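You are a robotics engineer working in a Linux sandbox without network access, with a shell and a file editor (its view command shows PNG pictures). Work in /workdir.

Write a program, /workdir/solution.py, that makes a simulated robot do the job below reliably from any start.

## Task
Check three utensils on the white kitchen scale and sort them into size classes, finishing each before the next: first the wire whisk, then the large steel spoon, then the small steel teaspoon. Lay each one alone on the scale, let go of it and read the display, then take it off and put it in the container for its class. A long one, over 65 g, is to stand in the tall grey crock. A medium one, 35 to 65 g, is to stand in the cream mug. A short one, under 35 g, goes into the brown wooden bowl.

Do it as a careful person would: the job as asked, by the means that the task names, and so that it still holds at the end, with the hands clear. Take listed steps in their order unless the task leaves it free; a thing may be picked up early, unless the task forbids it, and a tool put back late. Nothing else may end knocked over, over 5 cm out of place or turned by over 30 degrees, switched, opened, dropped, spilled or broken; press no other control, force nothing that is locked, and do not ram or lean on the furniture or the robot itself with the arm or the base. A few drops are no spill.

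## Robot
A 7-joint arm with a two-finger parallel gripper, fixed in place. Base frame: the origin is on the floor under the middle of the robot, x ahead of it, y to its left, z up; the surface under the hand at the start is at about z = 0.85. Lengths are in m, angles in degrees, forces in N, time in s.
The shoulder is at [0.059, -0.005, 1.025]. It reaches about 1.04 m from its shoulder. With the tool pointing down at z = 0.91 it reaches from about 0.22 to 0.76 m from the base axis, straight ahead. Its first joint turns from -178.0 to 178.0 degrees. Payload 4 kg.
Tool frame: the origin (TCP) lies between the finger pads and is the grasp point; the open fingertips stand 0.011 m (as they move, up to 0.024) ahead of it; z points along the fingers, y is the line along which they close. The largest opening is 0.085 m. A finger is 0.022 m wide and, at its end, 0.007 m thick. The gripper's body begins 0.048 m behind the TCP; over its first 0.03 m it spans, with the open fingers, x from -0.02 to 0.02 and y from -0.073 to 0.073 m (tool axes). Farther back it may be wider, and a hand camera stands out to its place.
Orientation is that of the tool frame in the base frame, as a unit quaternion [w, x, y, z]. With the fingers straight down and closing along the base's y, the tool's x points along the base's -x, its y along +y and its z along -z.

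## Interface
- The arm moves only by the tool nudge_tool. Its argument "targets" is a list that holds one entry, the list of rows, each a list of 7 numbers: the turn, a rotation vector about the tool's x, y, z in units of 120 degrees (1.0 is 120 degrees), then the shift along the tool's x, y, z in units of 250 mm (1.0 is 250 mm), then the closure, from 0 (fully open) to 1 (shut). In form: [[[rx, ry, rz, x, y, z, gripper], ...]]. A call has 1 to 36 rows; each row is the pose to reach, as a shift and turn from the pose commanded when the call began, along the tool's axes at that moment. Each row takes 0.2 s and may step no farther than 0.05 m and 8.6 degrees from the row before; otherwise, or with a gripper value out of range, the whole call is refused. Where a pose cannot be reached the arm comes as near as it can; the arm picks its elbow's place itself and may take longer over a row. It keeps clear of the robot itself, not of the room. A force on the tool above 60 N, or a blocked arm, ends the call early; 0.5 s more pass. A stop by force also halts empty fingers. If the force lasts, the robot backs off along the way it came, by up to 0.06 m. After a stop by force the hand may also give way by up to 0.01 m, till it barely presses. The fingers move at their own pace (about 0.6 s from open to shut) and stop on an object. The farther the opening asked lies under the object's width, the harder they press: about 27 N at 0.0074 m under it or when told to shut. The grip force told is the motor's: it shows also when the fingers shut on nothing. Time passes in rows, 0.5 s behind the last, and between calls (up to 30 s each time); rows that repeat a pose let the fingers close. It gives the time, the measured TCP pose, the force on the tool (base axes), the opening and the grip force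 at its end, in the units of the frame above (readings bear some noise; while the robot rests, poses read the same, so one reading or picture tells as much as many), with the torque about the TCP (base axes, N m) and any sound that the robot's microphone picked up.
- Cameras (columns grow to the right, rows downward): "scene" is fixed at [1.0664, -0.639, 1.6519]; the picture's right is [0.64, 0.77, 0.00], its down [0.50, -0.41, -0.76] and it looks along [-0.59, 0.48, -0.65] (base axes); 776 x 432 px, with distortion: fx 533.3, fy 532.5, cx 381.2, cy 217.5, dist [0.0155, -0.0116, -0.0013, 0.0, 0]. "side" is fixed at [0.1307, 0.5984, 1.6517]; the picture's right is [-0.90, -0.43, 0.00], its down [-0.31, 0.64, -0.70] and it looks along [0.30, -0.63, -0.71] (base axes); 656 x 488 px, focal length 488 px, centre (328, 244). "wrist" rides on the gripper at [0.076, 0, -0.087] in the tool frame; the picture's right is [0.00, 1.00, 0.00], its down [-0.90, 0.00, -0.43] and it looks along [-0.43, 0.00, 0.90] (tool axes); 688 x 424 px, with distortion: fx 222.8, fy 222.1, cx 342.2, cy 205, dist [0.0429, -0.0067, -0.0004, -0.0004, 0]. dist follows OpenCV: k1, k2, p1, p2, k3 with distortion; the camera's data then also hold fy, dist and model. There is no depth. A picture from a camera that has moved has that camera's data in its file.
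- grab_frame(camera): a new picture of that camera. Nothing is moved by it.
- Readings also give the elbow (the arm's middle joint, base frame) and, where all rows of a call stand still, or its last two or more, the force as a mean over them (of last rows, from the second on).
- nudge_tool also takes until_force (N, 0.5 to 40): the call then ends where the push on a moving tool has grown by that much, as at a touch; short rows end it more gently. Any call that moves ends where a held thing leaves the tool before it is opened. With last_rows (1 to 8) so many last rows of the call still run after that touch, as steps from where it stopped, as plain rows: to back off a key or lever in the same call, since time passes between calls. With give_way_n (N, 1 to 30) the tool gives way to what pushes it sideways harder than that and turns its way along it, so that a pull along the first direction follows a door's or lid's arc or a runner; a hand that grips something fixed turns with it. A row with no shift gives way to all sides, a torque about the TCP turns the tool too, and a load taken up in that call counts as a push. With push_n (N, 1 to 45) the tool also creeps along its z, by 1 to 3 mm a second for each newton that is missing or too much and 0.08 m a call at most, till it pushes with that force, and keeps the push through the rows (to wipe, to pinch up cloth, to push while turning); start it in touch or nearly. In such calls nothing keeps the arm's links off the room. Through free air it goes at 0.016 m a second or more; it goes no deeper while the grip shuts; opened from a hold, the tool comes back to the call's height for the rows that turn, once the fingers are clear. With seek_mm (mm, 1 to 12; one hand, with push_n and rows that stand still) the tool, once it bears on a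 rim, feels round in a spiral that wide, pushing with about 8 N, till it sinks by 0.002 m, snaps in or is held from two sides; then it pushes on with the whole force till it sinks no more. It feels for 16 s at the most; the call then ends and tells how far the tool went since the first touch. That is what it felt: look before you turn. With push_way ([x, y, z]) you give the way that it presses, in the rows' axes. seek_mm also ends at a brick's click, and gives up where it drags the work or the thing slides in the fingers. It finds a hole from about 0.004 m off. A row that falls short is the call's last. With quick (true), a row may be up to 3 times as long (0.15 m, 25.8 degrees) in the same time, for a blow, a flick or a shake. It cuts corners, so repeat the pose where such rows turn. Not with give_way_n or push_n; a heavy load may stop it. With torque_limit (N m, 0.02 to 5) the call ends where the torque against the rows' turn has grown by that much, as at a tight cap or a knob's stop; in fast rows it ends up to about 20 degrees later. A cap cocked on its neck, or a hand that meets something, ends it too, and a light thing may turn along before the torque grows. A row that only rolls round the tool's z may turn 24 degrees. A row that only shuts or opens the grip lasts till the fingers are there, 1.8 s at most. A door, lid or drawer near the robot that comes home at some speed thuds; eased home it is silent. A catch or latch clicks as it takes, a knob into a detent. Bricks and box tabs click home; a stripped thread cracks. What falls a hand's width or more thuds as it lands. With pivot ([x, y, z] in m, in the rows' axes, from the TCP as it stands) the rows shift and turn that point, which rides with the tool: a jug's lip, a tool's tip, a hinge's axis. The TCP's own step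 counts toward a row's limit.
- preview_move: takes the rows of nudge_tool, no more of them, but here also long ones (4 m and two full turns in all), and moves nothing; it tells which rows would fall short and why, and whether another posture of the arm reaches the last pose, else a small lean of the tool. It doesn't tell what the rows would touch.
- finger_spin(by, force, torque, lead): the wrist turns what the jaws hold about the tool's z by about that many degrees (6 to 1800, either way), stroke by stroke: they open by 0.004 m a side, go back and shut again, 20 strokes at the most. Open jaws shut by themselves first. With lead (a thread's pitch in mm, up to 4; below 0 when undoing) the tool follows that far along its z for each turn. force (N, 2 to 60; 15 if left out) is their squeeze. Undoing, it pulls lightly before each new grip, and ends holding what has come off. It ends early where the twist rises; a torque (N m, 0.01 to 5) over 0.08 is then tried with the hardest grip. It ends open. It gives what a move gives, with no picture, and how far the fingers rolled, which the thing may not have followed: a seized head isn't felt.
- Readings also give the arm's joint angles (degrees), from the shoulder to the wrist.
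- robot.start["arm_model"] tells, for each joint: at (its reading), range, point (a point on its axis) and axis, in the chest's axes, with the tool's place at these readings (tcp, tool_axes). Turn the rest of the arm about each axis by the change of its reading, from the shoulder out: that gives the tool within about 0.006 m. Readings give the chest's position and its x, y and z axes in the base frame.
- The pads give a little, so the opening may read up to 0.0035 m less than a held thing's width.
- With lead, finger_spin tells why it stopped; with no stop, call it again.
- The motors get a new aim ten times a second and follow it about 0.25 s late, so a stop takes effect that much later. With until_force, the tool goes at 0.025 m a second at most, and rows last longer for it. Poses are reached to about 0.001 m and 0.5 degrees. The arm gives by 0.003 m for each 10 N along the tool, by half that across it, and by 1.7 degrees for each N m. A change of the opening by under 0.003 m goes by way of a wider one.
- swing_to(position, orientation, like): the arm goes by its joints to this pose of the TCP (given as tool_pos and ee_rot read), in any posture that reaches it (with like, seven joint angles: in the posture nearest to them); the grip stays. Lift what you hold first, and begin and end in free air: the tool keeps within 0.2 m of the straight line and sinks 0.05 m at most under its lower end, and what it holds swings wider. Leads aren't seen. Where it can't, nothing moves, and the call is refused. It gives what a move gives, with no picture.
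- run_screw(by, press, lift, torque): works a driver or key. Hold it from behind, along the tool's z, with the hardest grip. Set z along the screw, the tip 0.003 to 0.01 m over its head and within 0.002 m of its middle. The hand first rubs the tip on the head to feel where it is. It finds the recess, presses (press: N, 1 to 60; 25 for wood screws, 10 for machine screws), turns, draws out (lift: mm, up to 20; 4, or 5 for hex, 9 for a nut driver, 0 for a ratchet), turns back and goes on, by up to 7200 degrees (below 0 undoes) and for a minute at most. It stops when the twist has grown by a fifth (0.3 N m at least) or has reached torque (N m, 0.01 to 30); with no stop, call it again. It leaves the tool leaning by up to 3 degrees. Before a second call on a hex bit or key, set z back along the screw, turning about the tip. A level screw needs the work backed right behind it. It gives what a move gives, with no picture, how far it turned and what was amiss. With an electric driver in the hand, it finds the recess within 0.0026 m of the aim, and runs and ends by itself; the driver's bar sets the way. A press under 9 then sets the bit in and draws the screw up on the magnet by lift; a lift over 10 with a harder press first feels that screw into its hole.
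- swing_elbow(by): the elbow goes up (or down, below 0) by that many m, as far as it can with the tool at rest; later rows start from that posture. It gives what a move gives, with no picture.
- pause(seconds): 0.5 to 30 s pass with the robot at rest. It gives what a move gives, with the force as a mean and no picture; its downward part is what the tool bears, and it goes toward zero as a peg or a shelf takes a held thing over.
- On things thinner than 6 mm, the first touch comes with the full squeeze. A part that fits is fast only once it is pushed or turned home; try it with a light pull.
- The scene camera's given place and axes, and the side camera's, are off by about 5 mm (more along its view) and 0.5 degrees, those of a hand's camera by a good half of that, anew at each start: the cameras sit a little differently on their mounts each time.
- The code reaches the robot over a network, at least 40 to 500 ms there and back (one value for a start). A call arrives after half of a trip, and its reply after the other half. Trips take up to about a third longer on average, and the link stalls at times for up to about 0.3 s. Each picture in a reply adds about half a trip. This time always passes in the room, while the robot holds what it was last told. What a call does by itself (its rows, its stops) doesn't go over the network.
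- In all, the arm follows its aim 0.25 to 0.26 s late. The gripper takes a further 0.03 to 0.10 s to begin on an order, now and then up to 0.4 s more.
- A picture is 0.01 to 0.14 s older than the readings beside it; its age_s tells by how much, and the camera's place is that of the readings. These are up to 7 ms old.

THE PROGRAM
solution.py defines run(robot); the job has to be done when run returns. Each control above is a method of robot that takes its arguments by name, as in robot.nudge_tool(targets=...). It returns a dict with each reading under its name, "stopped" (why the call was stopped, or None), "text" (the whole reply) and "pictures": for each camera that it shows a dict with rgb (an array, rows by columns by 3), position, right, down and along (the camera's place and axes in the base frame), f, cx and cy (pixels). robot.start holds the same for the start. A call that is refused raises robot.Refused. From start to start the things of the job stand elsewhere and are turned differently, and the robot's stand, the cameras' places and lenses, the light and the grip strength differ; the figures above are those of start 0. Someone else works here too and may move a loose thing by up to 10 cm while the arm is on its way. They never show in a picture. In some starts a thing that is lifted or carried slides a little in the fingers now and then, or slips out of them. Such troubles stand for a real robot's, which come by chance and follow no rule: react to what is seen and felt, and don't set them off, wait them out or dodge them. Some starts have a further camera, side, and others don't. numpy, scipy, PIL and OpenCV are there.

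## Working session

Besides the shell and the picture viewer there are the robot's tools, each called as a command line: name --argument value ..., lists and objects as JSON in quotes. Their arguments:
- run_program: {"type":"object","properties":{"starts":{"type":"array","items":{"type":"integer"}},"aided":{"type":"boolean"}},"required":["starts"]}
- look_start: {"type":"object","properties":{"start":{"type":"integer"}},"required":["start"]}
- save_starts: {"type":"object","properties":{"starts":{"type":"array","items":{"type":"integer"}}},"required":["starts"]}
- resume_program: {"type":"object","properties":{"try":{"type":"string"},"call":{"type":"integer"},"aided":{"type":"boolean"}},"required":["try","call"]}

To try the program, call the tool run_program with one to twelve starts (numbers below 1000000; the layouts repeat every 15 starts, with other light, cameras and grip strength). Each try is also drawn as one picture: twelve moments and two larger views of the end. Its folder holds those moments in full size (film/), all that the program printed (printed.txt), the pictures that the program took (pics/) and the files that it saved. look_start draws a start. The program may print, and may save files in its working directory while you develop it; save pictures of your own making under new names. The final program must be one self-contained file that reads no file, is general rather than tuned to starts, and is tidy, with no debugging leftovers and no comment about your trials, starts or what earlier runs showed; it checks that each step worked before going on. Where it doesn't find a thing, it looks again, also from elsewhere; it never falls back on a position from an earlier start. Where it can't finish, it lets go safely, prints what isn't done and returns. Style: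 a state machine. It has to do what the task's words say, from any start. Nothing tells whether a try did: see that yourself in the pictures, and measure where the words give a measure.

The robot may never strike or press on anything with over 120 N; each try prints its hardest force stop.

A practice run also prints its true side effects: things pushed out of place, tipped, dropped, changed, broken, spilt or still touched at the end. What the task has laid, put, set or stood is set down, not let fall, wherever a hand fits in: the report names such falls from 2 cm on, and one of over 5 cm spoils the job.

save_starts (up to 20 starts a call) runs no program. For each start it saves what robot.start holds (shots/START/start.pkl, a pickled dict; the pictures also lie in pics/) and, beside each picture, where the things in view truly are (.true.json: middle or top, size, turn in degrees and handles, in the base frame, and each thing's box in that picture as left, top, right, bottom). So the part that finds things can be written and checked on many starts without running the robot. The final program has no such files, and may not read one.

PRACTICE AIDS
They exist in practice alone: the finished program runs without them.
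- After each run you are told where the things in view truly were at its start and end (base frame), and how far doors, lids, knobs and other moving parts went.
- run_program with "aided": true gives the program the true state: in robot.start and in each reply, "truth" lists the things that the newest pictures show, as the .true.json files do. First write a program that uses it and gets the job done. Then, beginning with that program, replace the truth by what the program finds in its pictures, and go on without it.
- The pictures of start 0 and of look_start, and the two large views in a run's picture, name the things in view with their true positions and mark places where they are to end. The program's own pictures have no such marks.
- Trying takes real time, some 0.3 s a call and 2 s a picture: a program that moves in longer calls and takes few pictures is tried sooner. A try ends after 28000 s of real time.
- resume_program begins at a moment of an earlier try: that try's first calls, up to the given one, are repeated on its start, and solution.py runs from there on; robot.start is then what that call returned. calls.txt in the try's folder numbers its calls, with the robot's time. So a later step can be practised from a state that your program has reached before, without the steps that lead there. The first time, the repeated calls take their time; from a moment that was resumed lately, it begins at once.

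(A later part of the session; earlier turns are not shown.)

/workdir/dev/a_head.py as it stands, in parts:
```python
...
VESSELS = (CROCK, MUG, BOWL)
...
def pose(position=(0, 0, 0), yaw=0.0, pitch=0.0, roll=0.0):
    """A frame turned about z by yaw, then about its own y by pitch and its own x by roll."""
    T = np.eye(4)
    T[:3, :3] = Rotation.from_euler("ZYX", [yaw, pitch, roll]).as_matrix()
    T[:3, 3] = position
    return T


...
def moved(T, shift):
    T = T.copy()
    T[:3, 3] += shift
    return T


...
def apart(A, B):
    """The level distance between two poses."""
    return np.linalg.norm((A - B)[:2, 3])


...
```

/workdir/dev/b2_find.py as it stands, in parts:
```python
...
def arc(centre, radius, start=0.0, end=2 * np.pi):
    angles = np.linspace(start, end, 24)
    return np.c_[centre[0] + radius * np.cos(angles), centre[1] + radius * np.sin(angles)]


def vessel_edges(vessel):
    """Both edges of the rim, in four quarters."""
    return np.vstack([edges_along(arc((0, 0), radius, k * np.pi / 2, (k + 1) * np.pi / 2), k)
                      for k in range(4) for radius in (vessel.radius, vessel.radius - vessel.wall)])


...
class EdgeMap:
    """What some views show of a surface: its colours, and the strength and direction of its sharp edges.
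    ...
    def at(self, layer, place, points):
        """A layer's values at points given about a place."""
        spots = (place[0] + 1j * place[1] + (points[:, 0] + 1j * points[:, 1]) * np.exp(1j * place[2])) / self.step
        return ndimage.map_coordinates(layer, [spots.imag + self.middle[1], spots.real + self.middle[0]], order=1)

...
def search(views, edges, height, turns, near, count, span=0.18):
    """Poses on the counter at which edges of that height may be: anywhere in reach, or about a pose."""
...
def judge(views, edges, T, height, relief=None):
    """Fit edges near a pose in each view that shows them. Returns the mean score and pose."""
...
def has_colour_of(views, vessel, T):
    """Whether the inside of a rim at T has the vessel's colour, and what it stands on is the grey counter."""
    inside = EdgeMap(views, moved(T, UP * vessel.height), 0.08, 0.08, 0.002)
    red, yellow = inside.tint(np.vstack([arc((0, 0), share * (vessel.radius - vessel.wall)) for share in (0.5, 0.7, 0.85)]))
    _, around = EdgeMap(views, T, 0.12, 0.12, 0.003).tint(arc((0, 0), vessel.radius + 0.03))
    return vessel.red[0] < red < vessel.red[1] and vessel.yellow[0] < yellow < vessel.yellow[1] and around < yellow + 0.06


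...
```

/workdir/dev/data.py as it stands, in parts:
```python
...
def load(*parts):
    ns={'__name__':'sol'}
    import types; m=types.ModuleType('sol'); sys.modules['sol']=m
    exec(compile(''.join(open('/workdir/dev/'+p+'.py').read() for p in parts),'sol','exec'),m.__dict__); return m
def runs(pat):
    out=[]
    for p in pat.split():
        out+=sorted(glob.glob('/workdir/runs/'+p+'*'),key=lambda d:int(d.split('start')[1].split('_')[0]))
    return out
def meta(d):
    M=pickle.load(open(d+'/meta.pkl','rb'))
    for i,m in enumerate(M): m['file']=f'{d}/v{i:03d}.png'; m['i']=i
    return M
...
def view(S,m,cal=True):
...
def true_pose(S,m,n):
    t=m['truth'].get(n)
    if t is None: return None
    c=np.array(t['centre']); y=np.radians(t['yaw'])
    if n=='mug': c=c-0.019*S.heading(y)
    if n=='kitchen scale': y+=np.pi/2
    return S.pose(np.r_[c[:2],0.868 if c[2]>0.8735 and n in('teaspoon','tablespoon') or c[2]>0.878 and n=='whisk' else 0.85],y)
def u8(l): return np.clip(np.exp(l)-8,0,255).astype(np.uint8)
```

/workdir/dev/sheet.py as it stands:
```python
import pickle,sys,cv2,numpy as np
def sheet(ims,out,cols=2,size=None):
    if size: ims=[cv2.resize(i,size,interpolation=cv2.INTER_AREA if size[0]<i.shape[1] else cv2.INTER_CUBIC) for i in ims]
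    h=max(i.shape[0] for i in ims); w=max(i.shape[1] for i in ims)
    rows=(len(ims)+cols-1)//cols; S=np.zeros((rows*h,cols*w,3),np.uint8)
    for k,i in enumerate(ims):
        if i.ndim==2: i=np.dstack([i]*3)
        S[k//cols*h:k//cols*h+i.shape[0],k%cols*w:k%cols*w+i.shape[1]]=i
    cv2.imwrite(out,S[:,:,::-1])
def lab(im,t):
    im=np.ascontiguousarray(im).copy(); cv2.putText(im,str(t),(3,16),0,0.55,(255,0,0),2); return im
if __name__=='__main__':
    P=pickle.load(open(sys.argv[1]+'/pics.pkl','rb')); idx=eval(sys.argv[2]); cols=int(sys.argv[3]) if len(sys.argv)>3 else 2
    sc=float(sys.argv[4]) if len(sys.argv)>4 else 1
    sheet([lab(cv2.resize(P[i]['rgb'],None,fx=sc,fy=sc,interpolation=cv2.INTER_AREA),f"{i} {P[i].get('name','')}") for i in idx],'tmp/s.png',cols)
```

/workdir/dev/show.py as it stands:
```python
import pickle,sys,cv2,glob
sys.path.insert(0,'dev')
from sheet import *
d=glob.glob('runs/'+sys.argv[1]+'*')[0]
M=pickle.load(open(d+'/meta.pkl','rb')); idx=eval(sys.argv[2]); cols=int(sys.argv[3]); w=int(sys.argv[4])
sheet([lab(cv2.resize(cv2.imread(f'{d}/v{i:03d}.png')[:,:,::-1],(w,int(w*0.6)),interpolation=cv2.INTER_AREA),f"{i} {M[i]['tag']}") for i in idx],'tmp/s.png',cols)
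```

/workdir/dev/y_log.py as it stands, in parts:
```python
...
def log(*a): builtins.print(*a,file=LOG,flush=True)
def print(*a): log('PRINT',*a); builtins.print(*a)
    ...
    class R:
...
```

View /workdir/tmp/s.png

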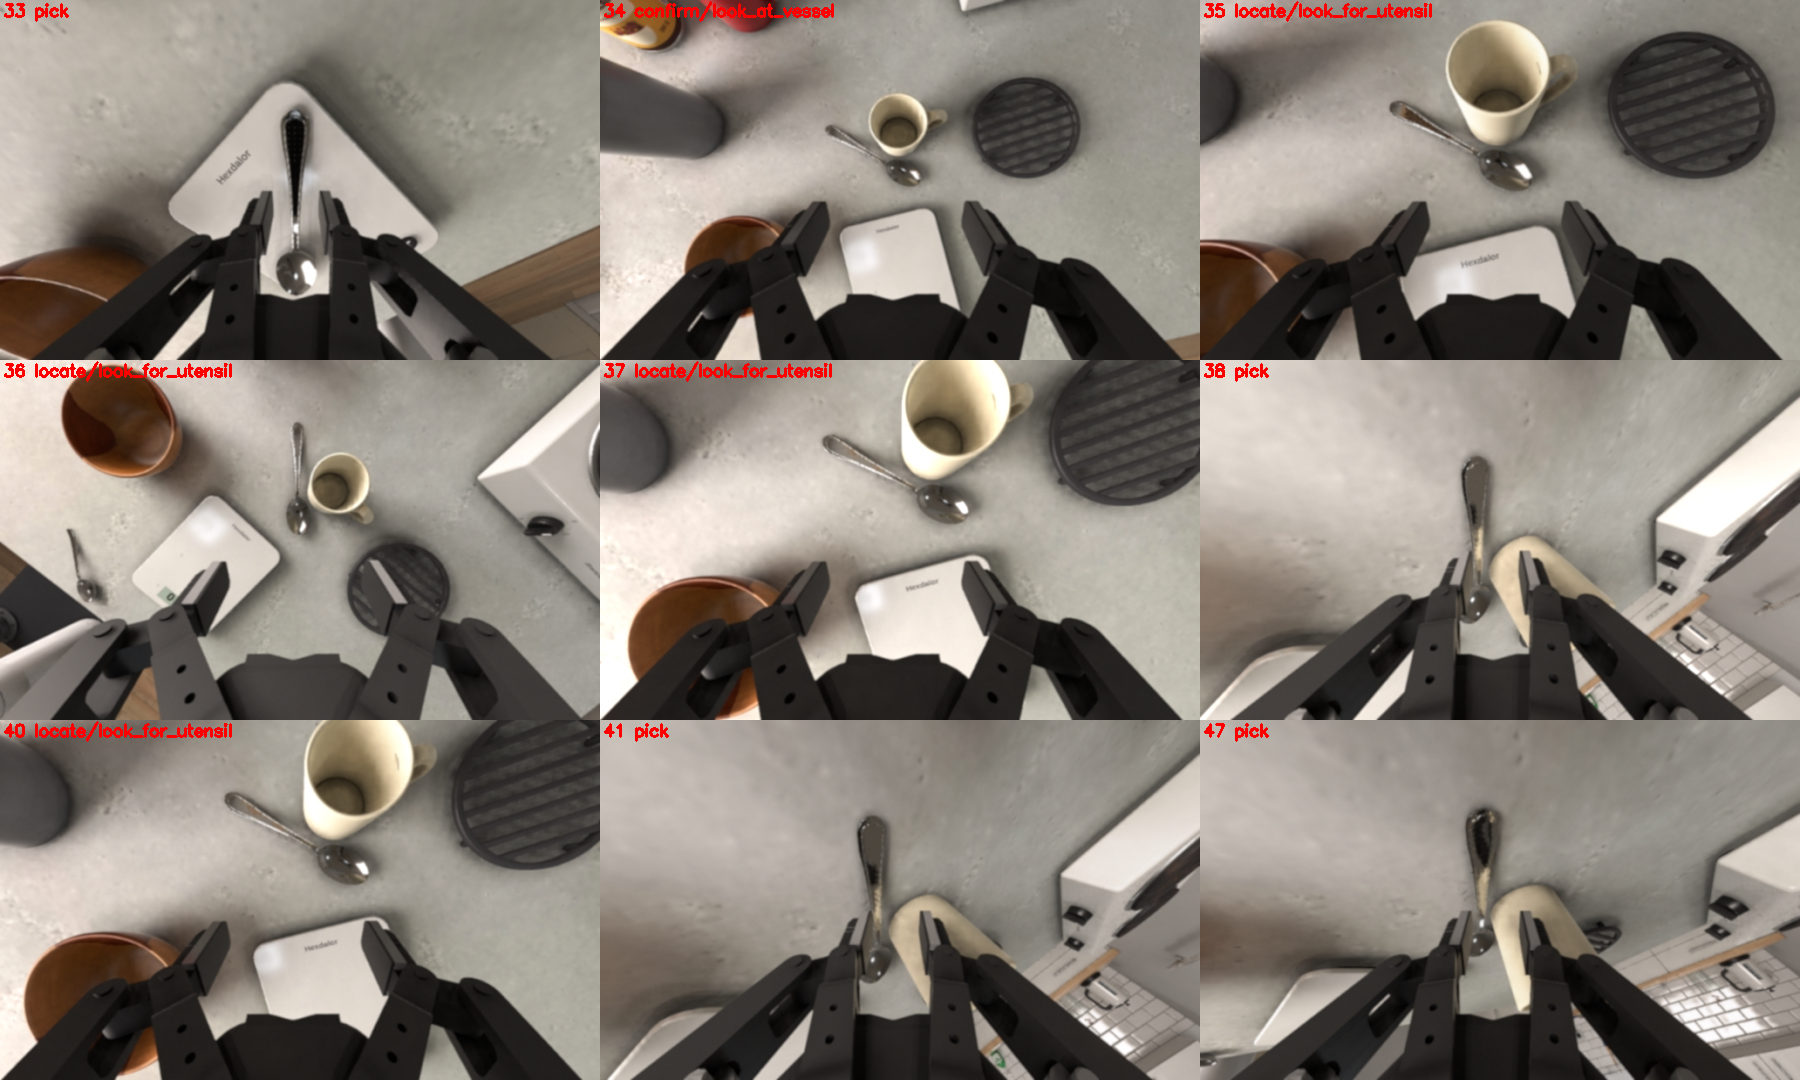

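```bash
cd /workdir; export OMP_NUM_THREADS=1 OPENBLAS_NUM_THREADS=1; python3 tmp/su.py "013_start39 013_start32" 120 | cut -c1-220; grep -n "find_vessel\|pic " runs/013_start39/log.txt | sed -n 1,70p | cut -c1-150 | grep -B1 "mug"; grep -B3 "has_gained" runs/013_start32/log.txt | cut -c1-150
```

```text
013_start39
    []
    [5] wrist ['find_vessel', 'mug'] err [157. 801.   0.   0.]
    [26] wrist > find_vessel mug None (in view)
    [27] wrist > find_vessel mug None (in view)
    [28] wrist > find_vessel mug None (in view)
    [28] tablespoon: the mug is not where it was <- > find_vessel mug None (in view)
    [36] wrist ['find_vessel', 'mug'] err [149. 812.   0.   0.]
    [39] scene > find_vessel mug None (in view)
    [40] wrist > find_vessel mug None (in view)
    [41] wrist > find_vessel mug None (in view)
    [42] wrist > find_vessel mug None (in view)
    [42] tablespoon: the mug is not where it was <- > find_vessel mug None (in view)
    [46] wrist > find_vessel mug None (in view)
    [47] wrist > find_vessel mug None (in view)
    [48] wrist > find_vessel mug None (in view)
    [48] tablespoon: the mug is not where it was <- > find_vessel mug None (in view)
    [57] scene > find_vessel mug None (in view)
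        r=f(*a,**k); log('    >',name,text(r,*a)); return r
  File "solution.py", line 521, in has_gained
    new = after - ndimage.maximum_filter(before, 5) > 0.4
          ~~~~~~^~~~~~~~~~~~~~~~~~~~~~~~~~~~~~~~~~~
TypeError: unsupported operand type(s) for -: 'float' and 'NoneType'

PRINT CRASH

    [58] CRASH <- > find_vessel mug [ 0.651 -0.316  0.85 ] 0 ERR 1.1 -1.5 0.0 tilt 0
013_start32
    ['END 550.4']
    [9] whisk: it is not seen between the fingers <- > still_lying False 0.74 0.51 0.24 [ 8.  1. 22.] [0.707 0.014 0.85 ] 131 ERR -0.6 -1.3 0.5 tilt 0
    [49] teaspoon: the teaspoon is out of reach <- > find_utensil [0.242 0.547 0.85 ] -107 ERR -3.7 0.3 0.9 tilt 33 {'whi': [0.0, 0.0], 'tab': [0.3, 0.26], 'tea': [0.58, 0
    [50] teaspoon: the teaspoon is out of reach <- > find_utensil [0.243 0.548 0.85 ] -106 ERR -4.1 0.3 1.5 tilt 33 {'whi': [0.0, 0.0], 'tab': [0.3, 0.0], 'tea': [0.55, 0.
    [51] teaspoon: the teaspoon is out of reach <- > find_utensil [0.243 0.548 0.85 ] -107 ERR -3.9 0.4 1.3 tilt 33 {'whi': [0.0, 0.0], 'tab': [0.3, 0.0], 'tea': [0.58, 0.
    [52] teaspoon: the teaspoon is out of reach <- > find_utensil [0.242 0.549 0.85 ] -107 ERR -5.3 -0.4 0.6 tilt 33 {'whi': [0.18, 0.0], 'tab': [0.0, 0.0], 'tea': [0.56, 
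    [53] teaspoon: the teaspoon is out of reach <- > find_utensil [0.242 0.548 0.85 ] -107 ERR -4.4 -0.0 1.5 tilt 33 {'whi': [0.17, 0.16], 'tab': [0.0, 0.0], 'tea': [0.6, 
    [54] teaspoon: the teaspoon is out of reach <- > find_utensil [0.243 0.548 0.85 ] -106 ERR -4.7 0.2 1.7 tilt 33 {'whi': [0.22, 0.17], 'tab': [0.0, 0.0], 'tea': [0.59, 
    [55] teaspoon: the teaspoon is out of reach <- > find_utensil [0.243 0.548 0.85 ] -106 ERR -4.8 0.4 1.8 tilt 33 {'whi': [0.22, 0.17], 'tab': [0.0, 0.0], 'tea': [0.58, 
    [56] teaspoon: the teaspoon is out of reach <- > find_utensil [0.242 0.548 0.85 ] -107 ERR -4.0 -0.5 0.8 tilt 33 {'whi': [0.2, 0.0], 'tab': [0.26, 0.0], 'tea': [0.59, 
    [57] teaspoon: the teaspoon is out of reach <- > find_utensil [0.242 0.548 0.85 ] -107 ERR -4.5 0.1 1.2 tilt 33 {'whi': [0.2, 0.0], 'tab': [0.0, 0.0], 'tea': [0.61, 0.
    [58] teaspoon: the teaspoon is out of reach <- > find_utensil [0.242 0.548 0.85 ] -106 ERR -4.6 0.0 1.5 tilt 33 {'whi': [0.22, 0.17], 'tab': [0.0, 0.0], 'tea': [0.6, 0
    [59] teaspoon: the teaspoon is out of reach <- > find_utensil [0.243 0.549 0.85 ] -106 ERR -5.6 -0.0 1.5 tilt 33 {'whi': [0.21, 0.17], 'tab': [0.22, 0.0], 'tea': [0.59
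    [60] teaspoon: the teaspoon is out of reach <- > find_utensil [0.243 0.548 0.85 ] -107 ERR -4.1 0.7 1.5 tilt 33 {'whi': [0.16, 0.0], 'tab': [0.28, 0.0], 'tea': [0.59, 
    [61] teaspoon: the teaspoon is out of reach <- > find_utensil [0.242 0.548 0.85 ] -107 ERR -4.3 -0.6 1.1 tilt 33 {'whi': [0.24, 0.2], 'tab': [0.0, 0.0], 'tea': [0.59, 
    [62] teaspoon: the teaspoon is out of reach <- > find_utensil [0.242 0.547 0.85 ] -107 ERR -3.4 0.2 1.4 tilt 33 {'whi': [0.2, 0.0], 'tab': [0.0, 0.0], 'tea': [0.59, 0.
    [63] teaspoon: the teaspoon is out of reach <- > find_utensil [0.242 0.548 0.85 ] -106 ERR -4.2 0.1 1.5 tilt 33 {'whi': [0.24, 0.16], 'tab': [0.0, 0.0], 'tea': [0.58, 
    [63] Not done: teaspoon <- > find_utensil [0.242 0.548 0.85 ] -106 ERR -4.2 0.1 1.5 tilt 33 {'whi': [0.24, 0.16], 'tab': [0.0, 0.0], 'tea': [0.58, 
dz lay tablespoon 7.50 7.50 8.00 | dz lay teaspoon 7.80 7.80 7.80 | dz lay whisk 7.20 7.35 7.50 | dz pick tablespoon 21.10 21.30 22.00 | dz pick teaspoon 21.80 21.80 21.80 | dz pick whisk 20.50 21.00 21.20 | dz stow tabl
15:    > find_vessel crock [ 0.638 -0.184  0.85 ] 0 ERR 1.3 1.5 0.0 tilt 0
16:    > find_vessel mug [0.807 0.487 0.85 ] 0 ERR 157.0 801.0 0.0 tilt 0
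--
142:  pic 26 inspect/look_at_vessel wrist
144:    > find_vessel mug None (in view)
146:  pic 27 inspect/look_at_vessel wrist
147:    > find_vessel mug None (in view)
149:  pic 28 inspect/look_at_vessel wrist
151:    > find_vessel mug None (in view)
--
176:    > find_vessel crock [ 0.638 -0.184  0.85 ] 0 ERR 0.8 1.4 0.0 tilt 0
177:    > find_vessel mug [0.799 0.498 0.85 ] 0 ERR 149.0 812.0 0.0 tilt 0
--
196:  pic 39 stow/vessel_from_afar scene
199:    > find_vessel mug None (in view)
204:  pic 40 stow/look_at_vessel wrist
207:    > find_vessel mug None (in view)
209:  pic 41 stow/look_at_vessel wrist
212:    > find_vessel mug None (in view)
214:  pic 42 stow/look_at_vessel wrist
216:    > find_vessel mug None (in view)
--
243:  pic 46 inspect/look_at_vessel wrist
245:    > find_vessel mug None (in view)
247:  pic 47 inspect/look_at_vessel wrist
248:    > find_vessel mug None (in view)
250:  pic 48 inspect/look_at_vessel wrist
252:    > find_vessel mug None (in view)
  pic 20 confirm/look_at_vessel wrist
   MOVED whisk [0.506 0.677 1.165] [0.491 0.648 0.97 ] -131.0 65
    > find_vessel crock [0.481 0.64  0.85 ] 0 ERR 2.5 0.9 0.0 tilt 0
    > has_gained True 1136
--
  pic 33 confirm/look_at_vessel wrist
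   MOVED tablespoon [0.724 0.321 1.077] [0.715 0.316 0.934] -154.0 53
    > find_vessel mug [0.687 0.303 0.85 ] 0 ERR -0.3 -0.0 0.0 tilt 0
    > has_gained True 291
--
  pic 46 confirm/look_at_vessel wrist
   MOVED teaspoon [0.248 0.569 0.99 ] [0.241 0.544 0.895] -108.0 33
    > find_vessel bowl [0.229 0.513 0.85 ] 0 ERR 0.4 -0.8 0.0 tilt 0
    > has_gained False 254
```

```bash
cd /workdir; export OMP_NUM_THREADS=1 OPENBLAS_NUM_THREADS=1; python3 dev/show.py 013_start39 "[0,1,2,3,4,5,26,27,58]" 3 600; cp tmp/s.png tmp/s1.png; python3 dev/show.py 013_start32 "[42,43,46,47]" 2 688; cat tmp/vv.py tmp/ins.py; grep -h "has_gained" runs/01[0-3]*/log.txt | awk '{print $3,$4}' | sort | uniq -c | tr '\n' ';'
```

```text
import sys; sys.path.insert(0,'dev')
from data import *
S=load('a_head','b1_view','b2_find'); np.set_printoptions(precision=2,suppress=True)
NAMES={'crock':'utensil crock','mug':'mug','bowl':'wooden bowl','scale':'kitchen scale'}
VS={v.name:v for v in S.VESSELS}; ims=[]
for a in sys.argv[1:]:
    d,i,n=a.split(':'); MM=meta('runs/'+d); idx=eval('['+i+']'); v=VS[n]; tr={}
    for k in idx: tr.update(MM[k]['truth'])
    T=true_pose(S,dict(truth=tr),NAMES[n])
    for k in idx:
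        V=[view(S,MM[k])]
        c=S.EdgeMap(V,S.moved(T,S.UP*v.height),0.1,0.1,0.0012); E=S.vessel_edges(v); p=c.settle(E,np.zeros(3)); s=c.score(E,p); print(a,k,round(s,2),c.parts,p*1000,c.in_sight(E,p),'q %.2f'%c.quality)
        e=c.edges; hsv=np.dstack([(np.angle(e)%(2*np.pi))/2/np.pi*180,np.full(e.shape,255),np.abs(e)*255]).astype(np.uint8)
        A=cv2.resize(u8(c.colours),None,fx=1.7,fy=1.7,interpolation=cv2.INTER_CUBIC); B=cv2.resize(cv2.cvtColor(hsv,cv2.COLOR_HSV2RGB),None,fx=1.7,fy=1.7)
        ims.append(lab(np.vstack([A,B]),f'{d[4:]} {k} {s:.2f}'))
sheet(ims,'tmp/s.png',6)
import sys,time,pickle; sys.path.insert(0,'dev')
from data import *
from multiprocessing import Pool
S=load('a_head','b1_view','b2_find'); np.set_printoptions(precision=2,suppress=True,linewidth=200)
NAMES={'crock':'utensil crock','mug':'mug','bowl':'wooden bowl','scale':'kitchen scale'}
VS={v.name:v for v in S.VESSELS}
def get(m,n):
    v=view(S,m); T0=true_pose(S,m,NAMES[n])
    T=None if T0 is None else S.find_vessel([v],VS[n],T0)
    if T is None: return None
    e=S.edges_inside(v,VS[n],T); c=S.EdgeMap([v],S.moved(T,S.UP*VS[n].height),.07,.07,.001)
    return e,u8(c.colours),v.position,c.seen.mean()
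def one(d):
    M=meta(d); out=[]
    for n in VS:
        a=[m for m in M if m['tag']=='inspect/look_at_vessel' and m['vessel']==n]; b=[m for m in M if m['tag']=='confirm/look_at_vessel' and m['vessel']==n]
        if not a or not b: continue
        A,B=get(a[-1],n),get(b[-1],n)
        if A is None or B is None: print('MISS',d,n); continue
        S.has_gained(A[0],B[0]); g=S.has_gained.n; neg=[]
        for m in M:
            if m['i']<a[-1]['i'] and m['cam']=='wrist' and (m['tag']=='survey' or 'vessel' in m['tag']):
                C=get(m,n)
                if C is not None and C[3]>0.9: S.has_gained(A[0],C[0]); neg.append((round(np.linalg.norm(C[2]-A[2]),2).item(),int(S.has_gained.n)))
        S.has_gained(B[0],A[0]); rev=S.has_gained.n
        E=lambda e:np.dstack([cv2.copyMakeBorder((e*255).astype(np.uint8),0,141-e.shape[0],0,141-e.shape[0],0)]*3)
        out.append((n,d.split('/')[-1],g,rev,np.linalg.norm(A[2]-B[2]),sorted(neg)[:2],lab(np.hstack([A[1],B[1],E(A[0]),E(B[0])]),g)))
    return out
with Pool(2) as p: R=sum(p.map(one,runs(sys.argv[1])),[])
ims=[]
for n in VS:
    r=sorted([x for x in R if x[0]==n],key=lambda x:x[2]); print(n,[int(x[2]) for x in r],'rev',[int(x[3]) for x in r],np.array([x[4] for x in r])); print('   ',sorted(sum([x[5] for x in r],[]))[:14]); ims+=[x[6] for x in r[:6]]
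sheet(ims,'tmp/s.png',3)
      4 False 0;      1 False 254;      1 True 1020;      1 True 1030;      1 True 1136;      1 True 1161;      1 True 1202;      1 True 1208;      1 True 1213;      1 True 1219;      1 True 1276;      1 True 1283;      1 True 1326;      1 True 1329;      2 True 1396;      1 True 1452;      1 True 1461;      1 True 1466;      1 True 1615;      1 True 1656;      1 True 1666;      1 True 205;      1 True 225;      1 True 265;      1 True 291;      1 True 313;      1 True 335;      1 True 336;      2 True 338;      1 True 363;      1 True 372;      1 True 403;      1 True 409;      1 True 630;      1 True 729;      1 True 740;      1 True 888;      1 True 925;      1 True 932;      1 True 945;      1 has_gained(self.inside, edges_inside(view,;      1 line 521,;
```

View /workdir/tmp/s1.png

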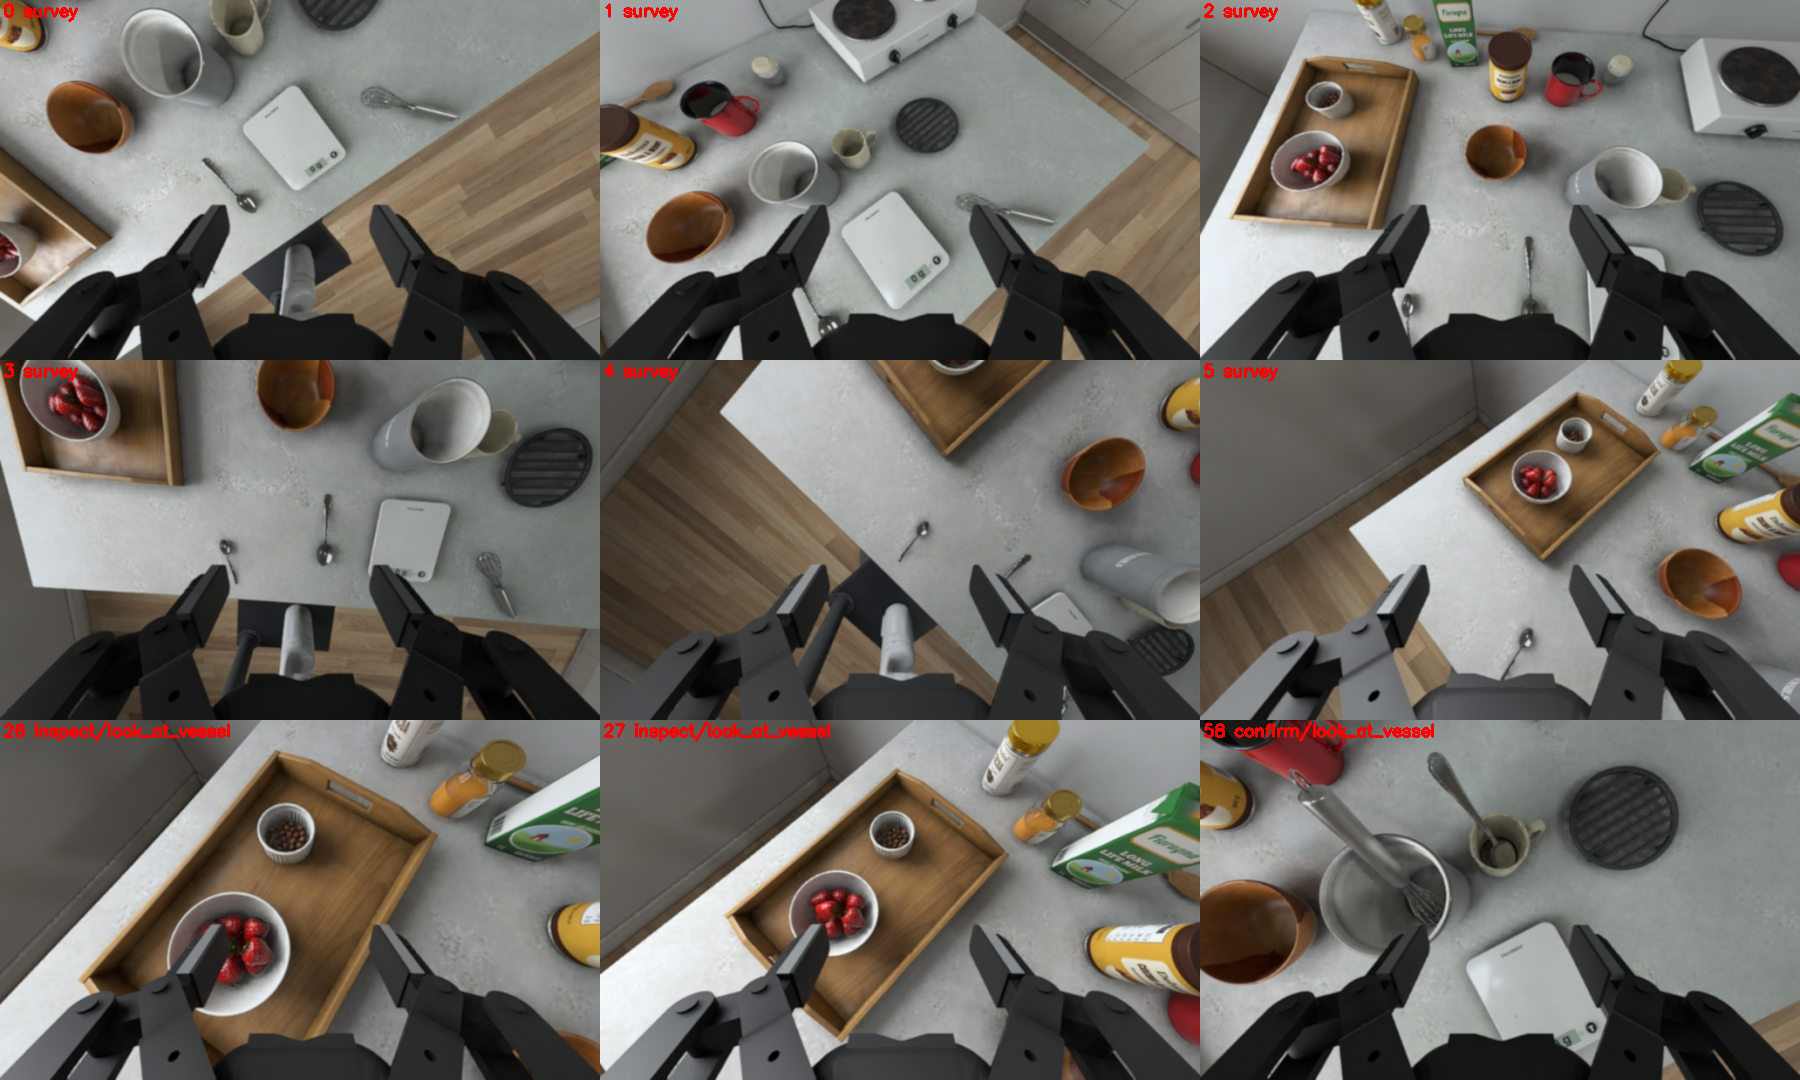

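```bash
cd /workdir; export OMP_NUM_THREADS=1 OPENBLAS_NUM_THREADS=1; ls runs | tr '\n' ' '; cat > tmp/vc.py <<'E'
import sys; sys.path.insert(0,'dev')
from data import *
from multiprocessing import Pool
S=load('a_head','b1_view','b2_find'); np.set_printoptions(precision=2,suppress=True,linewidth=200)
NAMES={'crock':'utensil crock','mug':'mug','bowl':'wooden bowl'}
def one(d):
    try: M=meta(d)
    except Exception: return ''
    ms=M[:6]
    if len(ms)<6 or any(m['tag']!='survey' for m in ms): return ''
    V=[view(S,m) for m in ms]; tr={}
    for m in ms: tr.update(m['truth'])
    out=d.split('/')[-1]
    for v in S.VESSELS:
        T0=true_pose(S,dict(truth=tr),NAMES[v.name]); E=S.vessel_edges(v)
        fits=sorted([S.judge(V,E,T,v.height) for T in S.search(V,E,v.height,[0.0],None,8)],key=lambda f:-f[0])
        out+=f' | {v.name} '+' '.join(('T' if S.apart(T,T0)<0.015 else 'f')+('%.2f'%s)[1:]+('' if ok else '-') for s,T in fits for ok in [S.has_colour_of(V,v,T)] if s>0.15 and (ok or S.apart(T,T0)<0.015))
    return out
with Pool(2) as p:
    for r in p.imap(one,runs(sys.argv[1])):
        if r: print(r)
E
python3 tmp/vc.py "009 010 011 012 013"
```

```text
002_start7 003_start0 004_start0 005_start0 006_start0 007_start1 007_start10 007_start2 007_start3 007_start4 007_start5 007_start6 007_start7 007_start8 007_start9 008_start17 008_start19 008_start25 009_start15 009_start16 009_start18 009_start20 009_start21 009_start22 009_start23 009_start24 009_start26 009_start27 009_start28 009_start29 010_start16 010_start18 010_start27 011_start15 011_start23 012_start30 012_start31 012_start33 013_start32 013_start34 013_start35 013_start36 013_start37 013_start38 013_start39 013_start40 013_start41 013_start42 013_start43 013_start44 009_start15 | crock T.70 | mug T.73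 | bowl T.81
009_start16 | crock T.62 | mug T.63 f.26 f.26 | bowl T.79
009_start18 | crock T.72 f.34 f.30 f.19 | mug T.86 f.20 f.20 f.19 | bowl T.79
009_start20 | crock T.62 | mug T.67 f.26 f.25 | bowl T.74
009_start21 | crock T.64 f.31 f.31 | mug T.61 f.19 f.18 | bowl T.78
009_start22 | crock T.69 f.33 f.28 | mug T.82 f.29 f.20 | bowl T.82 f.27
009_start23 | crock T.73 | mug T.67 f.28 | bowl T.62
009_start24 | crock T.68 | mug T.41 f.36 | bowl T.77
009_start26 | crock T.72 | mug T.81 | bowl T.82
009_start27 | crock T.65 | mug T.65 f.39 f.25 | bowl T.74
009_start28 | crock T.66 f.50 | mug T.69 f.33 f.27 | bowl T.72
009_start29 | crock T.71 f.24 | mug T.82 f.40 f.26 | bowl T.83
010_start16 | crock T.63 f.46 | mug T.62 f.27 f.26 f.18 | bowl T.80
010_start18 | crock T.73 f.36 f.27 | mug T.85 | bowl T.77
010_start27 | crock f.67 T.65 f.28 | mug T.72 f.34 | bowl T.80 f.16
012_start30 | crock T.65 | mug T.67 f.30 | bowl T.73
012_start31 | crock T.61 f.32 | mug T.59 f.31 | bowl T.68
012_start33 | crock T.78 f.32 f.28 | mug T.80 f.16 | bowl T.62
013_start32 | crock T.75 | mug T.81 f.43 f.25 | bowl T.87
013_start34 | crock T.68 | mug T.35 f.34 | bowl T.72
013_start35 | crock T.55 | mug T.65 f.28 | bowl T.63
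013_start36 | crock T.60 f.59 f.37 f.26 | mug T.56 f.18 | bowl T.62
013_start37 | crock T.66 f.33 f.27 | mug T.79 f.25 | bowl T.70
013_start38 | crock T.81 | mug T.77 f.35 | bowl T.79
013_start39 | crock T.72 f.54 | mug f.40 T.34 f.27 | bowl T.71
013_start40 | crock T.69 f.56 f.32 | mug T.66 f.19 | bowl T.78
013_start41 | crock T.52 | mug T.72 f.22 | bowl T.65
013_start42 | crock T.66 | mug T.66 f.33 | bowl T.70
013_start43 | crock T.67 f.36 | mug T.69 f.34 f.19 | bowl T.68
013_start44 | crock T.69 | mug T.81 f.39 | bowl T.76
```

```bash
cd /workdir; export OMP_NUM_THREADS=1 OPENBLAS_NUM_THREADS=1; cat > tmp/vc2.py <<'E'
import sys; sys.path.insert(0,'dev')
from data import *
from multiprocessing import Pool
S=load('a_head','b1_view','b2_find'); np.set_printoptions(precision=2,suppress=True,linewidth=200)
NAMES={'crock':'utensil crock','mug':'mug','bowl':'wooden bowl'}
def one(d):
    M=meta(d); ms=M[:6]
    V=[view(S,m) for m in ms]; tr={}
    for m in ms: tr.update(m['truth'])
    out=[]
    for v in S.VESSELS[:2]:
        T0=true_pose(S,dict(truth=tr),NAMES[v.name]); E=S.vessel_edges(v)
        fits=sorted([S.judge(V,E,T,v.height) for T in S.search(V,E,v.height,[0.0],None,8)],key=lambda f:-f[0])
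        for s,T in fits:
            if s>0.36 and S.apart(T,T0)>0.015 and S.has_colour_of(V,v,T):
                per=[S.judge([x],E,T,v.height)[0] for x in V]; k=int(np.argmax(per))
                c=S.EdgeMap([V[k]],S.moved(T,S.UP*v.height),0.12,0.12,0.001)
                print(d.split('/')[-1],v.name,'%.2f'%s,T[:2,3],np.array(per),flush=True)
                out.append(lab(u8(c.colours),f'{d[-7:]} {v.name} {s:.2f}'))
    return out
with Pool(2) as p: R=sum(p.map(one,runs(sys.argv[1])),[])
sheet(R,'tmp/s.png',6)
E
python3 tmp/vc2.py "009_start27 009_start28 009_start29 010 013"
```

```text
010_start16 crock 0.46 [0.65 0.2 ] [0.   0.   0.04 0.   0.58 0.6 ]
009_start27 mug 0.39 [0.61 0.74] [0.   0.   0.   0.   0.   0.39]
009_start28 crock 0.50 [0.68 0.16] [0.   0.   0.09 0.   0.57 0.57]
010_start27 crock 0.67 [0.7  0.15] [0.   0.   0.   0.67 0.   0.  ]
009_start29 mug 0.40 [0.61 0.74] [0.  0.  0.  0.  0.  0.4]
013_start36 crock 0.59 [ 0.91 -0.25] [0.   0.61 0.13 0.   0.   0.  ]
013_start36 crock 0.37 [ 0.61 -0.06] [0.09 0.   0.   0.63 0.05 0.  ]
013_start32 mug 0.43 [0.61 0.74] [0.   0.   0.   0.   0.   0.43]
013_start39 crock 0.54 [ 0.55 -0.46] [0.   0.54 0.   0.   0.   0.  ]
013_start39 mug 0.40 [0.81 0.49] [0.   0.   0.77 0.   0.   0.04]
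013_start40 crock 0.56 [ 0.88 -0.24] [0.   0.49 0.14 0.   0.   0.  ]
013_start44 mug 0.39 [0.6  0.73] [0.   0.   0.   0.   0.   0.39]
```

View /workdir/tmp/s.png

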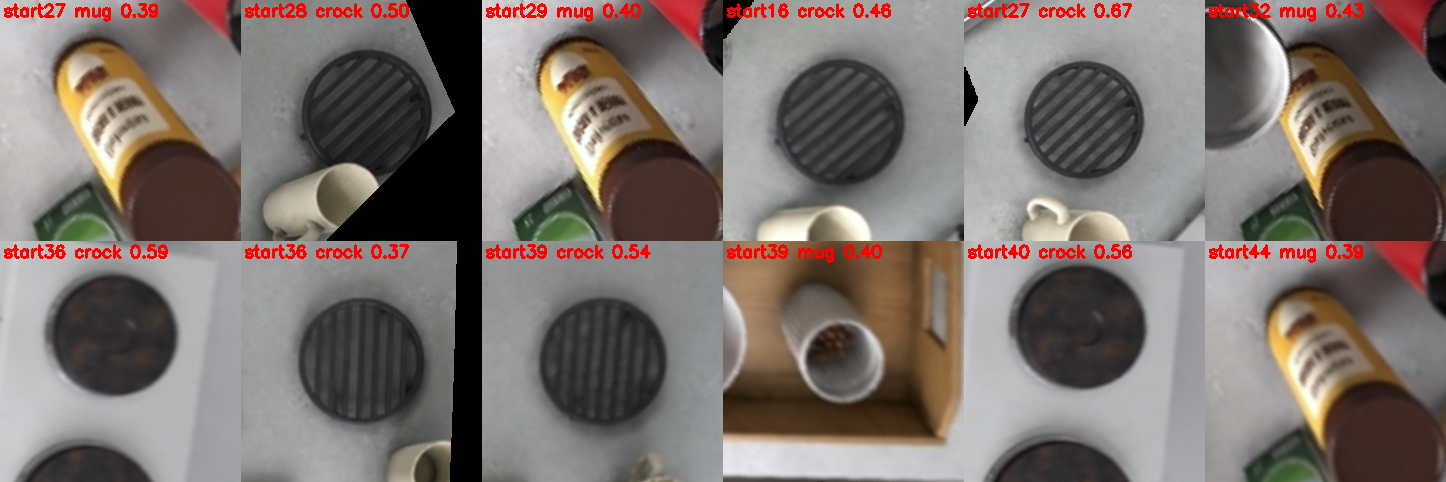

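```bash
cd /workdir; export OMP_NUM_THREADS=1 OPENBLAS_NUM_THREADS=1; cat > tmp/vc3.py <<'E'
import sys; sys.path.insert(0,'dev')
from data import *
from multiprocessing import Pool
S=load('a_head','b1_view','b2_find'); np.set_printoptions(precision=2,suppress=True,linewidth=200)
NAMES={'crock':'utensil crock','mug':'mug','bowl':'wooden bowl'}
def stats(V,v,T):
    def t(c,p):
        p=p[c.at(c.seen,S.HERE,p)>0.9]
        if not len(p): return np.full(3,np.nan)
        r,g,b=(c.at(c.colours[...,k],S.HERE,p) for k in range(3)); return np.array([np.median(r-g),np.median((r+g)/2-b),np.median(g)])
    a=t(S.EdgeMap(V,S.moved(T,S.UP*v.height),.08,.08,.002),np.vstack([S.arc((0,0),s*(v.radius-v.wall)) for s in(.5,.7,.85)]))
    b=t(S.EdgeMap(V,T,.12,.12,.003),S.arc((0,0),v.radius+.03))
    g=np.median([np.median(np.log(x.rgb[::4,::4,1][x.clear[::4,::4]>0]+8)) for x in V])
    return np.r_[a[:2],a[2]-b[2],a[2]-g,b[1]]
def one(d):
    M=meta(d); ms=M[:6]; out=[]
    if ms[0]['tag']!='survey': return out
    V=[view(S,m) for m in ms]; tr={}
    for m in ms: tr.update(m['truth'])
    for v in S.VESSELS:
        T0=true_pose(S,dict(truth=tr),NAMES[v.name]); out.append((v.name,'survey',stats(V,v,T0),d))
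        for m in M:
            if 'vessel' in m['tag'] and m.get('vessel')==v.name and NAMES[v.name] in m['truth'] and d[-11:]!='013_start39':
                out.append((v.name,m['cam'],stats([view(S,m)],v,true_pose(S,m,NAMES[v.name])),d))
    return out
with Pool(2) as p: R=sum(p.map(one,runs(sys.argv[1])),[])
for n in NAMES:
    for k in('survey','wrist','scene'):
        a=np.array([r[2] for r in R if r[:2]==(n,k)]); print(n,k,len(a),np.nanmin(a,0),np.nanmedian(a,0),np.nanmax(a,0))
for d,v,xy in(('010_start27',0,(.7,.15)),('013_start36',0,(.91,-.25)),('013_start39',0,(.55,-.46)),('013_start39',1,(.807,.487)),('013_start32',1,(.61,.74)),('013_start44',1,(.6,.73))):
    print(d,v,stats([view(S,m) for m in meta('runs/'+d)[:6]],S.VESSELS[v],S.pose((*xy,.85))))
E
python3 tmp/vc3.py "009 010 012 013"
```

```text
crock survey 30 [ 0.    0.01 -0.64 -0.48 -0.02] [ 0.02  0.03 -0.13 -0.15 -0.  ] [0.04 0.06 0.06 0.01 0.01]
crock wrist 52 [ 0.02  0.03 -0.86 -0.76 -0.01] [ 0.03  0.05 -0.5  -0.48  0.  ] [ 0.04  0.06 -0.29 -0.23  0.02]
crock scene 52 [ 0.01  0.01 -1.03 -0.83 -0.03] [ 0.02  0.03 -0.28 -0.11 -0.01] [0.04 0.08 0.16 0.26 0.01]
mug survey 30 [ 0.05  0.17 -0.61 -0.6   0.  ] [ 0.07  0.23 -0.11 -0.1   0.03] [0.09 0.25 0.09 0.02 0.06]
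mug wrist 60 [ 0.05  0.08 -0.84 -0.88 -0.  ] [ 0.08  0.24 -0.52 -0.51  0.02] [ 0.11  0.3  -0.2  -0.31  0.05]
mug scene 54 [ 0.04  0.15 -0.69 -0.44 -0.02] [ 0.07  0.23 -0.15 -0.09  0.01] [0.09 0.28 0.2  0.28 0.04]
bowl survey 30 [ 0.45  0.83 -1.51 -1.34 -0.  ] [ 0.5   0.87 -1.11 -1.13  0.03] [ 0.56  0.91 -0.79 -0.91  0.13]
bowl wrist 50 [ 0.45  0.81 -1.65 -1.68  0.  ] [ 0.5   0.92 -1.27 -1.34  0.02] [ 0.57  1.   -0.94 -0.92  0.05]
bowl scene 50 [ 0.01 -0.01 -1.49 -1.3  -0.02] [ 0.47  0.76 -1.13 -0.98  0.02] [ 0.52  0.93 -0.51 -0.76  0.05]
010_start27 0 [ 0.01  0.01 -0.46 -0.49 -0.  ]
013_start36 0 [ 0.04  0.02 -0.8  -0.71 -0.01]
013_start39 0 [-0.01 -0.01 -0.66 -0.63 -0.  ]
013_start39 1 [ 0.16  0.24 -0.31 -0.44  0.3 ]
013_start32 1 [ 0.12  0.17 -0.26 -0.24  0.02]
013_start44 1 [ 0.11  0.17 -0.27  0.07  0.02]
```

```bash
cd /workdir; export OMP_NUM_THREADS=1 OPENBLAS_NUM_THREADS=1; python3 - <<'E'
s=open('tmp/vc3.py').read()
s=s.replace("    return np.r_[a[:2],a[2]-b[2],a[2]-g,b[1]]","""    T=S.judge(V,S.vessel_edges(v),T,v.height)[1]
    r=t(S.EdgeMap(V,S.moved(T,S.UP*v.height),.08,.08,.002),S.arc((0,0),v.radius-v.wall/2))
    return np.r_[r[:2],r[2]-b[2],r[2]-g]""")
open('tmp/vc4.py','w').write(s)
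E
python3 tmp/vc4.py "009 010 012 013"
```

```text
crock survey 30 [ 0.01  0.   -0.23 -0.11] [0.02 0.02 0.16 0.12] [0.03 0.05 0.38 0.37]
crock wrist 52 [ 0.01  0.   -0.57 -0.33] [ 0.02  0.02 -0.08 -0.08] [0.04 0.04 0.43 0.39]
crock scene 52 [-0.   -0.01 -0.86 -0.67] [ 0.01  0.01 -0.07  0.13] [0.03 0.04 0.33 0.51]
mug survey 30 [ 0.01  0.05 -0.08 -0.02] [0.04 0.13 0.12 0.14] [0.05 0.15 0.31 0.32]
mug wrist 60 [ 0.01  0.05 -0.05 -0.23] [0.04 0.11 0.17 0.16] [0.06 0.15 0.35 0.34]
mug scene 54 [ 0.02  0.1  -0.09 -0.25] [0.04 0.13 0.11 0.18] [0.05 0.15 0.34 0.41]
bowl survey 30 [ 0.22  0.25 -0.65 -0.49] [ 0.29  0.36 -0.36 -0.36] [ 0.35  0.45 -0.02 -0.18]
bowl wrist 50 [ 0.24  0.31 -0.76 -0.77] [ 0.28  0.38 -0.45 -0.53] [ 0.38  0.51 -0.31 -0.27]
bowl scene 50 [ 0.02 -0.   -0.96 -0.79] [ 0.26  0.31 -0.52 -0.34] [ 0.42  0.72 -0.06 -0.04]
010_start27 0 [ 0.    0.   -0.6  -0.63]
013_start36 0 [ 0.04  0.02 -0.61 -0.52]
013_start39 0 [ 0.   -0.02 -0.87 -0.85]
013_start39 1 [ 0.16  0.28 -0.07 -0.19]
013_start32 1 [ 0.17  0.44 -0.24 -0.23]
013_start44 1 [ 0.19  0.43 -0.42 -0.08]
```

```bash
cd /workdir; export OMP_NUM_THREADS=1 OPENBLAS_NUM_THREADS=1; cat > tmp/ge.py <<'E'
import sys,re; sys.path.insert(0,'dev')
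from data import runs
import numpy as np
G={'whisk':-75,'tablespoon':-40,'teaspoon':-30}; R={}
for d in runs(sys.argv[1]):
    pic=None
    for l in open(d+'/log.txt'):
        if l.startswith('=='): u=l.split()[2]
        if l.startswith('  pic'): pic=l.split()[1]
        m=re.search(r'still_lying (\w+) (\S+) (\S+) (\S+) \[(.*?)\].*ERR (\S+) (\S+) (\S+) tilt (\d+)',l)
        if m:
            e=np.array(m.groups()[5:],float); p=np.array(m.group(5).split(),float)
            lat=e[1]+G[u]*np.radians(e[2]); R.setdefault(u,[]).append((abs(lat),d[-11:],pic,m.group(1),m.group(2,3,4),round(e[0]),round(lat,1),'corr %.1f'%(p[1]+G[u]*p[2]/1000),int(e[3])))
for u,r in R.items():
    r=[x for x in r if x[0]<20 and abs(x[5])<25]; r.sort(reverse=True); print(u,len(r),'false',sum(x[3]=='False' for x in r))
    for x in r[:int(sys.argv[2])]: print('   ',*x[1:])
    if u=='whisk':
        for x in r:
            if x[3]=='False': print('  F',*x[1:])
E
python3 tmp/ge.py "010 011 012 013" 6
```

```text
Traceback (most recent call last):
  File "/workdir/tmp/ge.py", line 7, in <module>
    for l in open(d+'/log.txt'):
             ~~~~^^^^^^^^^^^^^^
FileNotFoundError: [Errno 2] No such file or directory: '/workdir/runs/011_start15/log.txt'
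```

```bash
cd /workdir; python3 tmp/ge.py "010 012 013" 6
```

```text
whisk 44 false 8
    013_start35 15 False ('0.66', '0.27', '0.01') -16 15.6 corr 0.6 72
    013_start35 19 False ('0.66', '0.26', '0.00') -17 15.4 corr -0.2 72
    013_start35 28 True ('0.67', '0.31', '-0.10') -13 13.6 corr -1.2 72
    013_start35 26 False ('0.66', '0.19', '-0.19') -10 12.4 corr -0.2 72
    013_start40 18 True ('0.68', '0.41', '-0.04') -13 10.4 corr -3.2 54
    013_start42 13 True ('0.72', '0.61', '-0.01') -4 -8.1 corr 4.2 36
  F 013_start35 15 False ('0.66', '0.27', '0.01') -16 15.6 corr 0.6 72
  F 013_start35 19 False ('0.66', '0.26', '0.00') -17 15.4 corr -0.2 72
  F 013_start35 26 False ('0.66', '0.19', '-0.19') -10 12.4 corr -0.2 72
  F 012_start33 16 False ('0.71', '0.32', '0.11') -3 -7.0 corr 0.8 0
  F 013_start32 9 False ('0.74', '0.51', '0.24') -1 -2.0 corr -0.6 0
  F 013_start32 11 False ('0.72', '0.51', '0.27') -1 -1.5 corr -0.9 0
  F 013_start41 18 False ('0.61', '0.10', '-0.17') -4 1.4 corr -2.2 0
  F 013_start41 20 False ('0.60', '0.13', '-0.17') -4 0.9 corr -1.4 0
tablespoon 47 false 3
    013_start37 22 True ('0.71', '0.73', '0.00') 0 4.9 corr -3.8 0
    013_start37 29 True ('0.78', '0.75', '-0.20') 2 4.1 corr -3.0 0
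    012_start33 28 True ('0.50', '0.80', '-0.13') 2 -2.6 corr 2.6 0
    013_start43 31 True ('0.82', '0.77', '-0.10') 1 2.5 corr -1.2 0
    012_start33 35 True ('0.66', '0.74', '-0.13') 0 -2.4 corr 0.8 0
    013_start34 33 True ('0.77', '0.74', '-0.18') 0 -1.8 corr 0.4 0
teaspoon 26 false 0
    013_start37 35 True ('0.67', '0.93', '-0.04') 0 3.2 corr -1.3 0
    013_start35 54 True ('0.67', '0.98', '0.02') 1 2.8 corr -1.5 0
    013_start34 39 True ('0.72', '0.91', '0.00') 1 2.4 corr 0.3 0
    013_start37 42 True ('0.71', '0.91', '-0.00') 2 2.3 corr -2.2 0
    013_start38 39 True ('0.71', '0.94', '0.05') 0 -1.9 corr 1.9 0
    013_start36 44 True ('0.67', '0.97', '0.00') 0 1.9 corr 0.6 0
```

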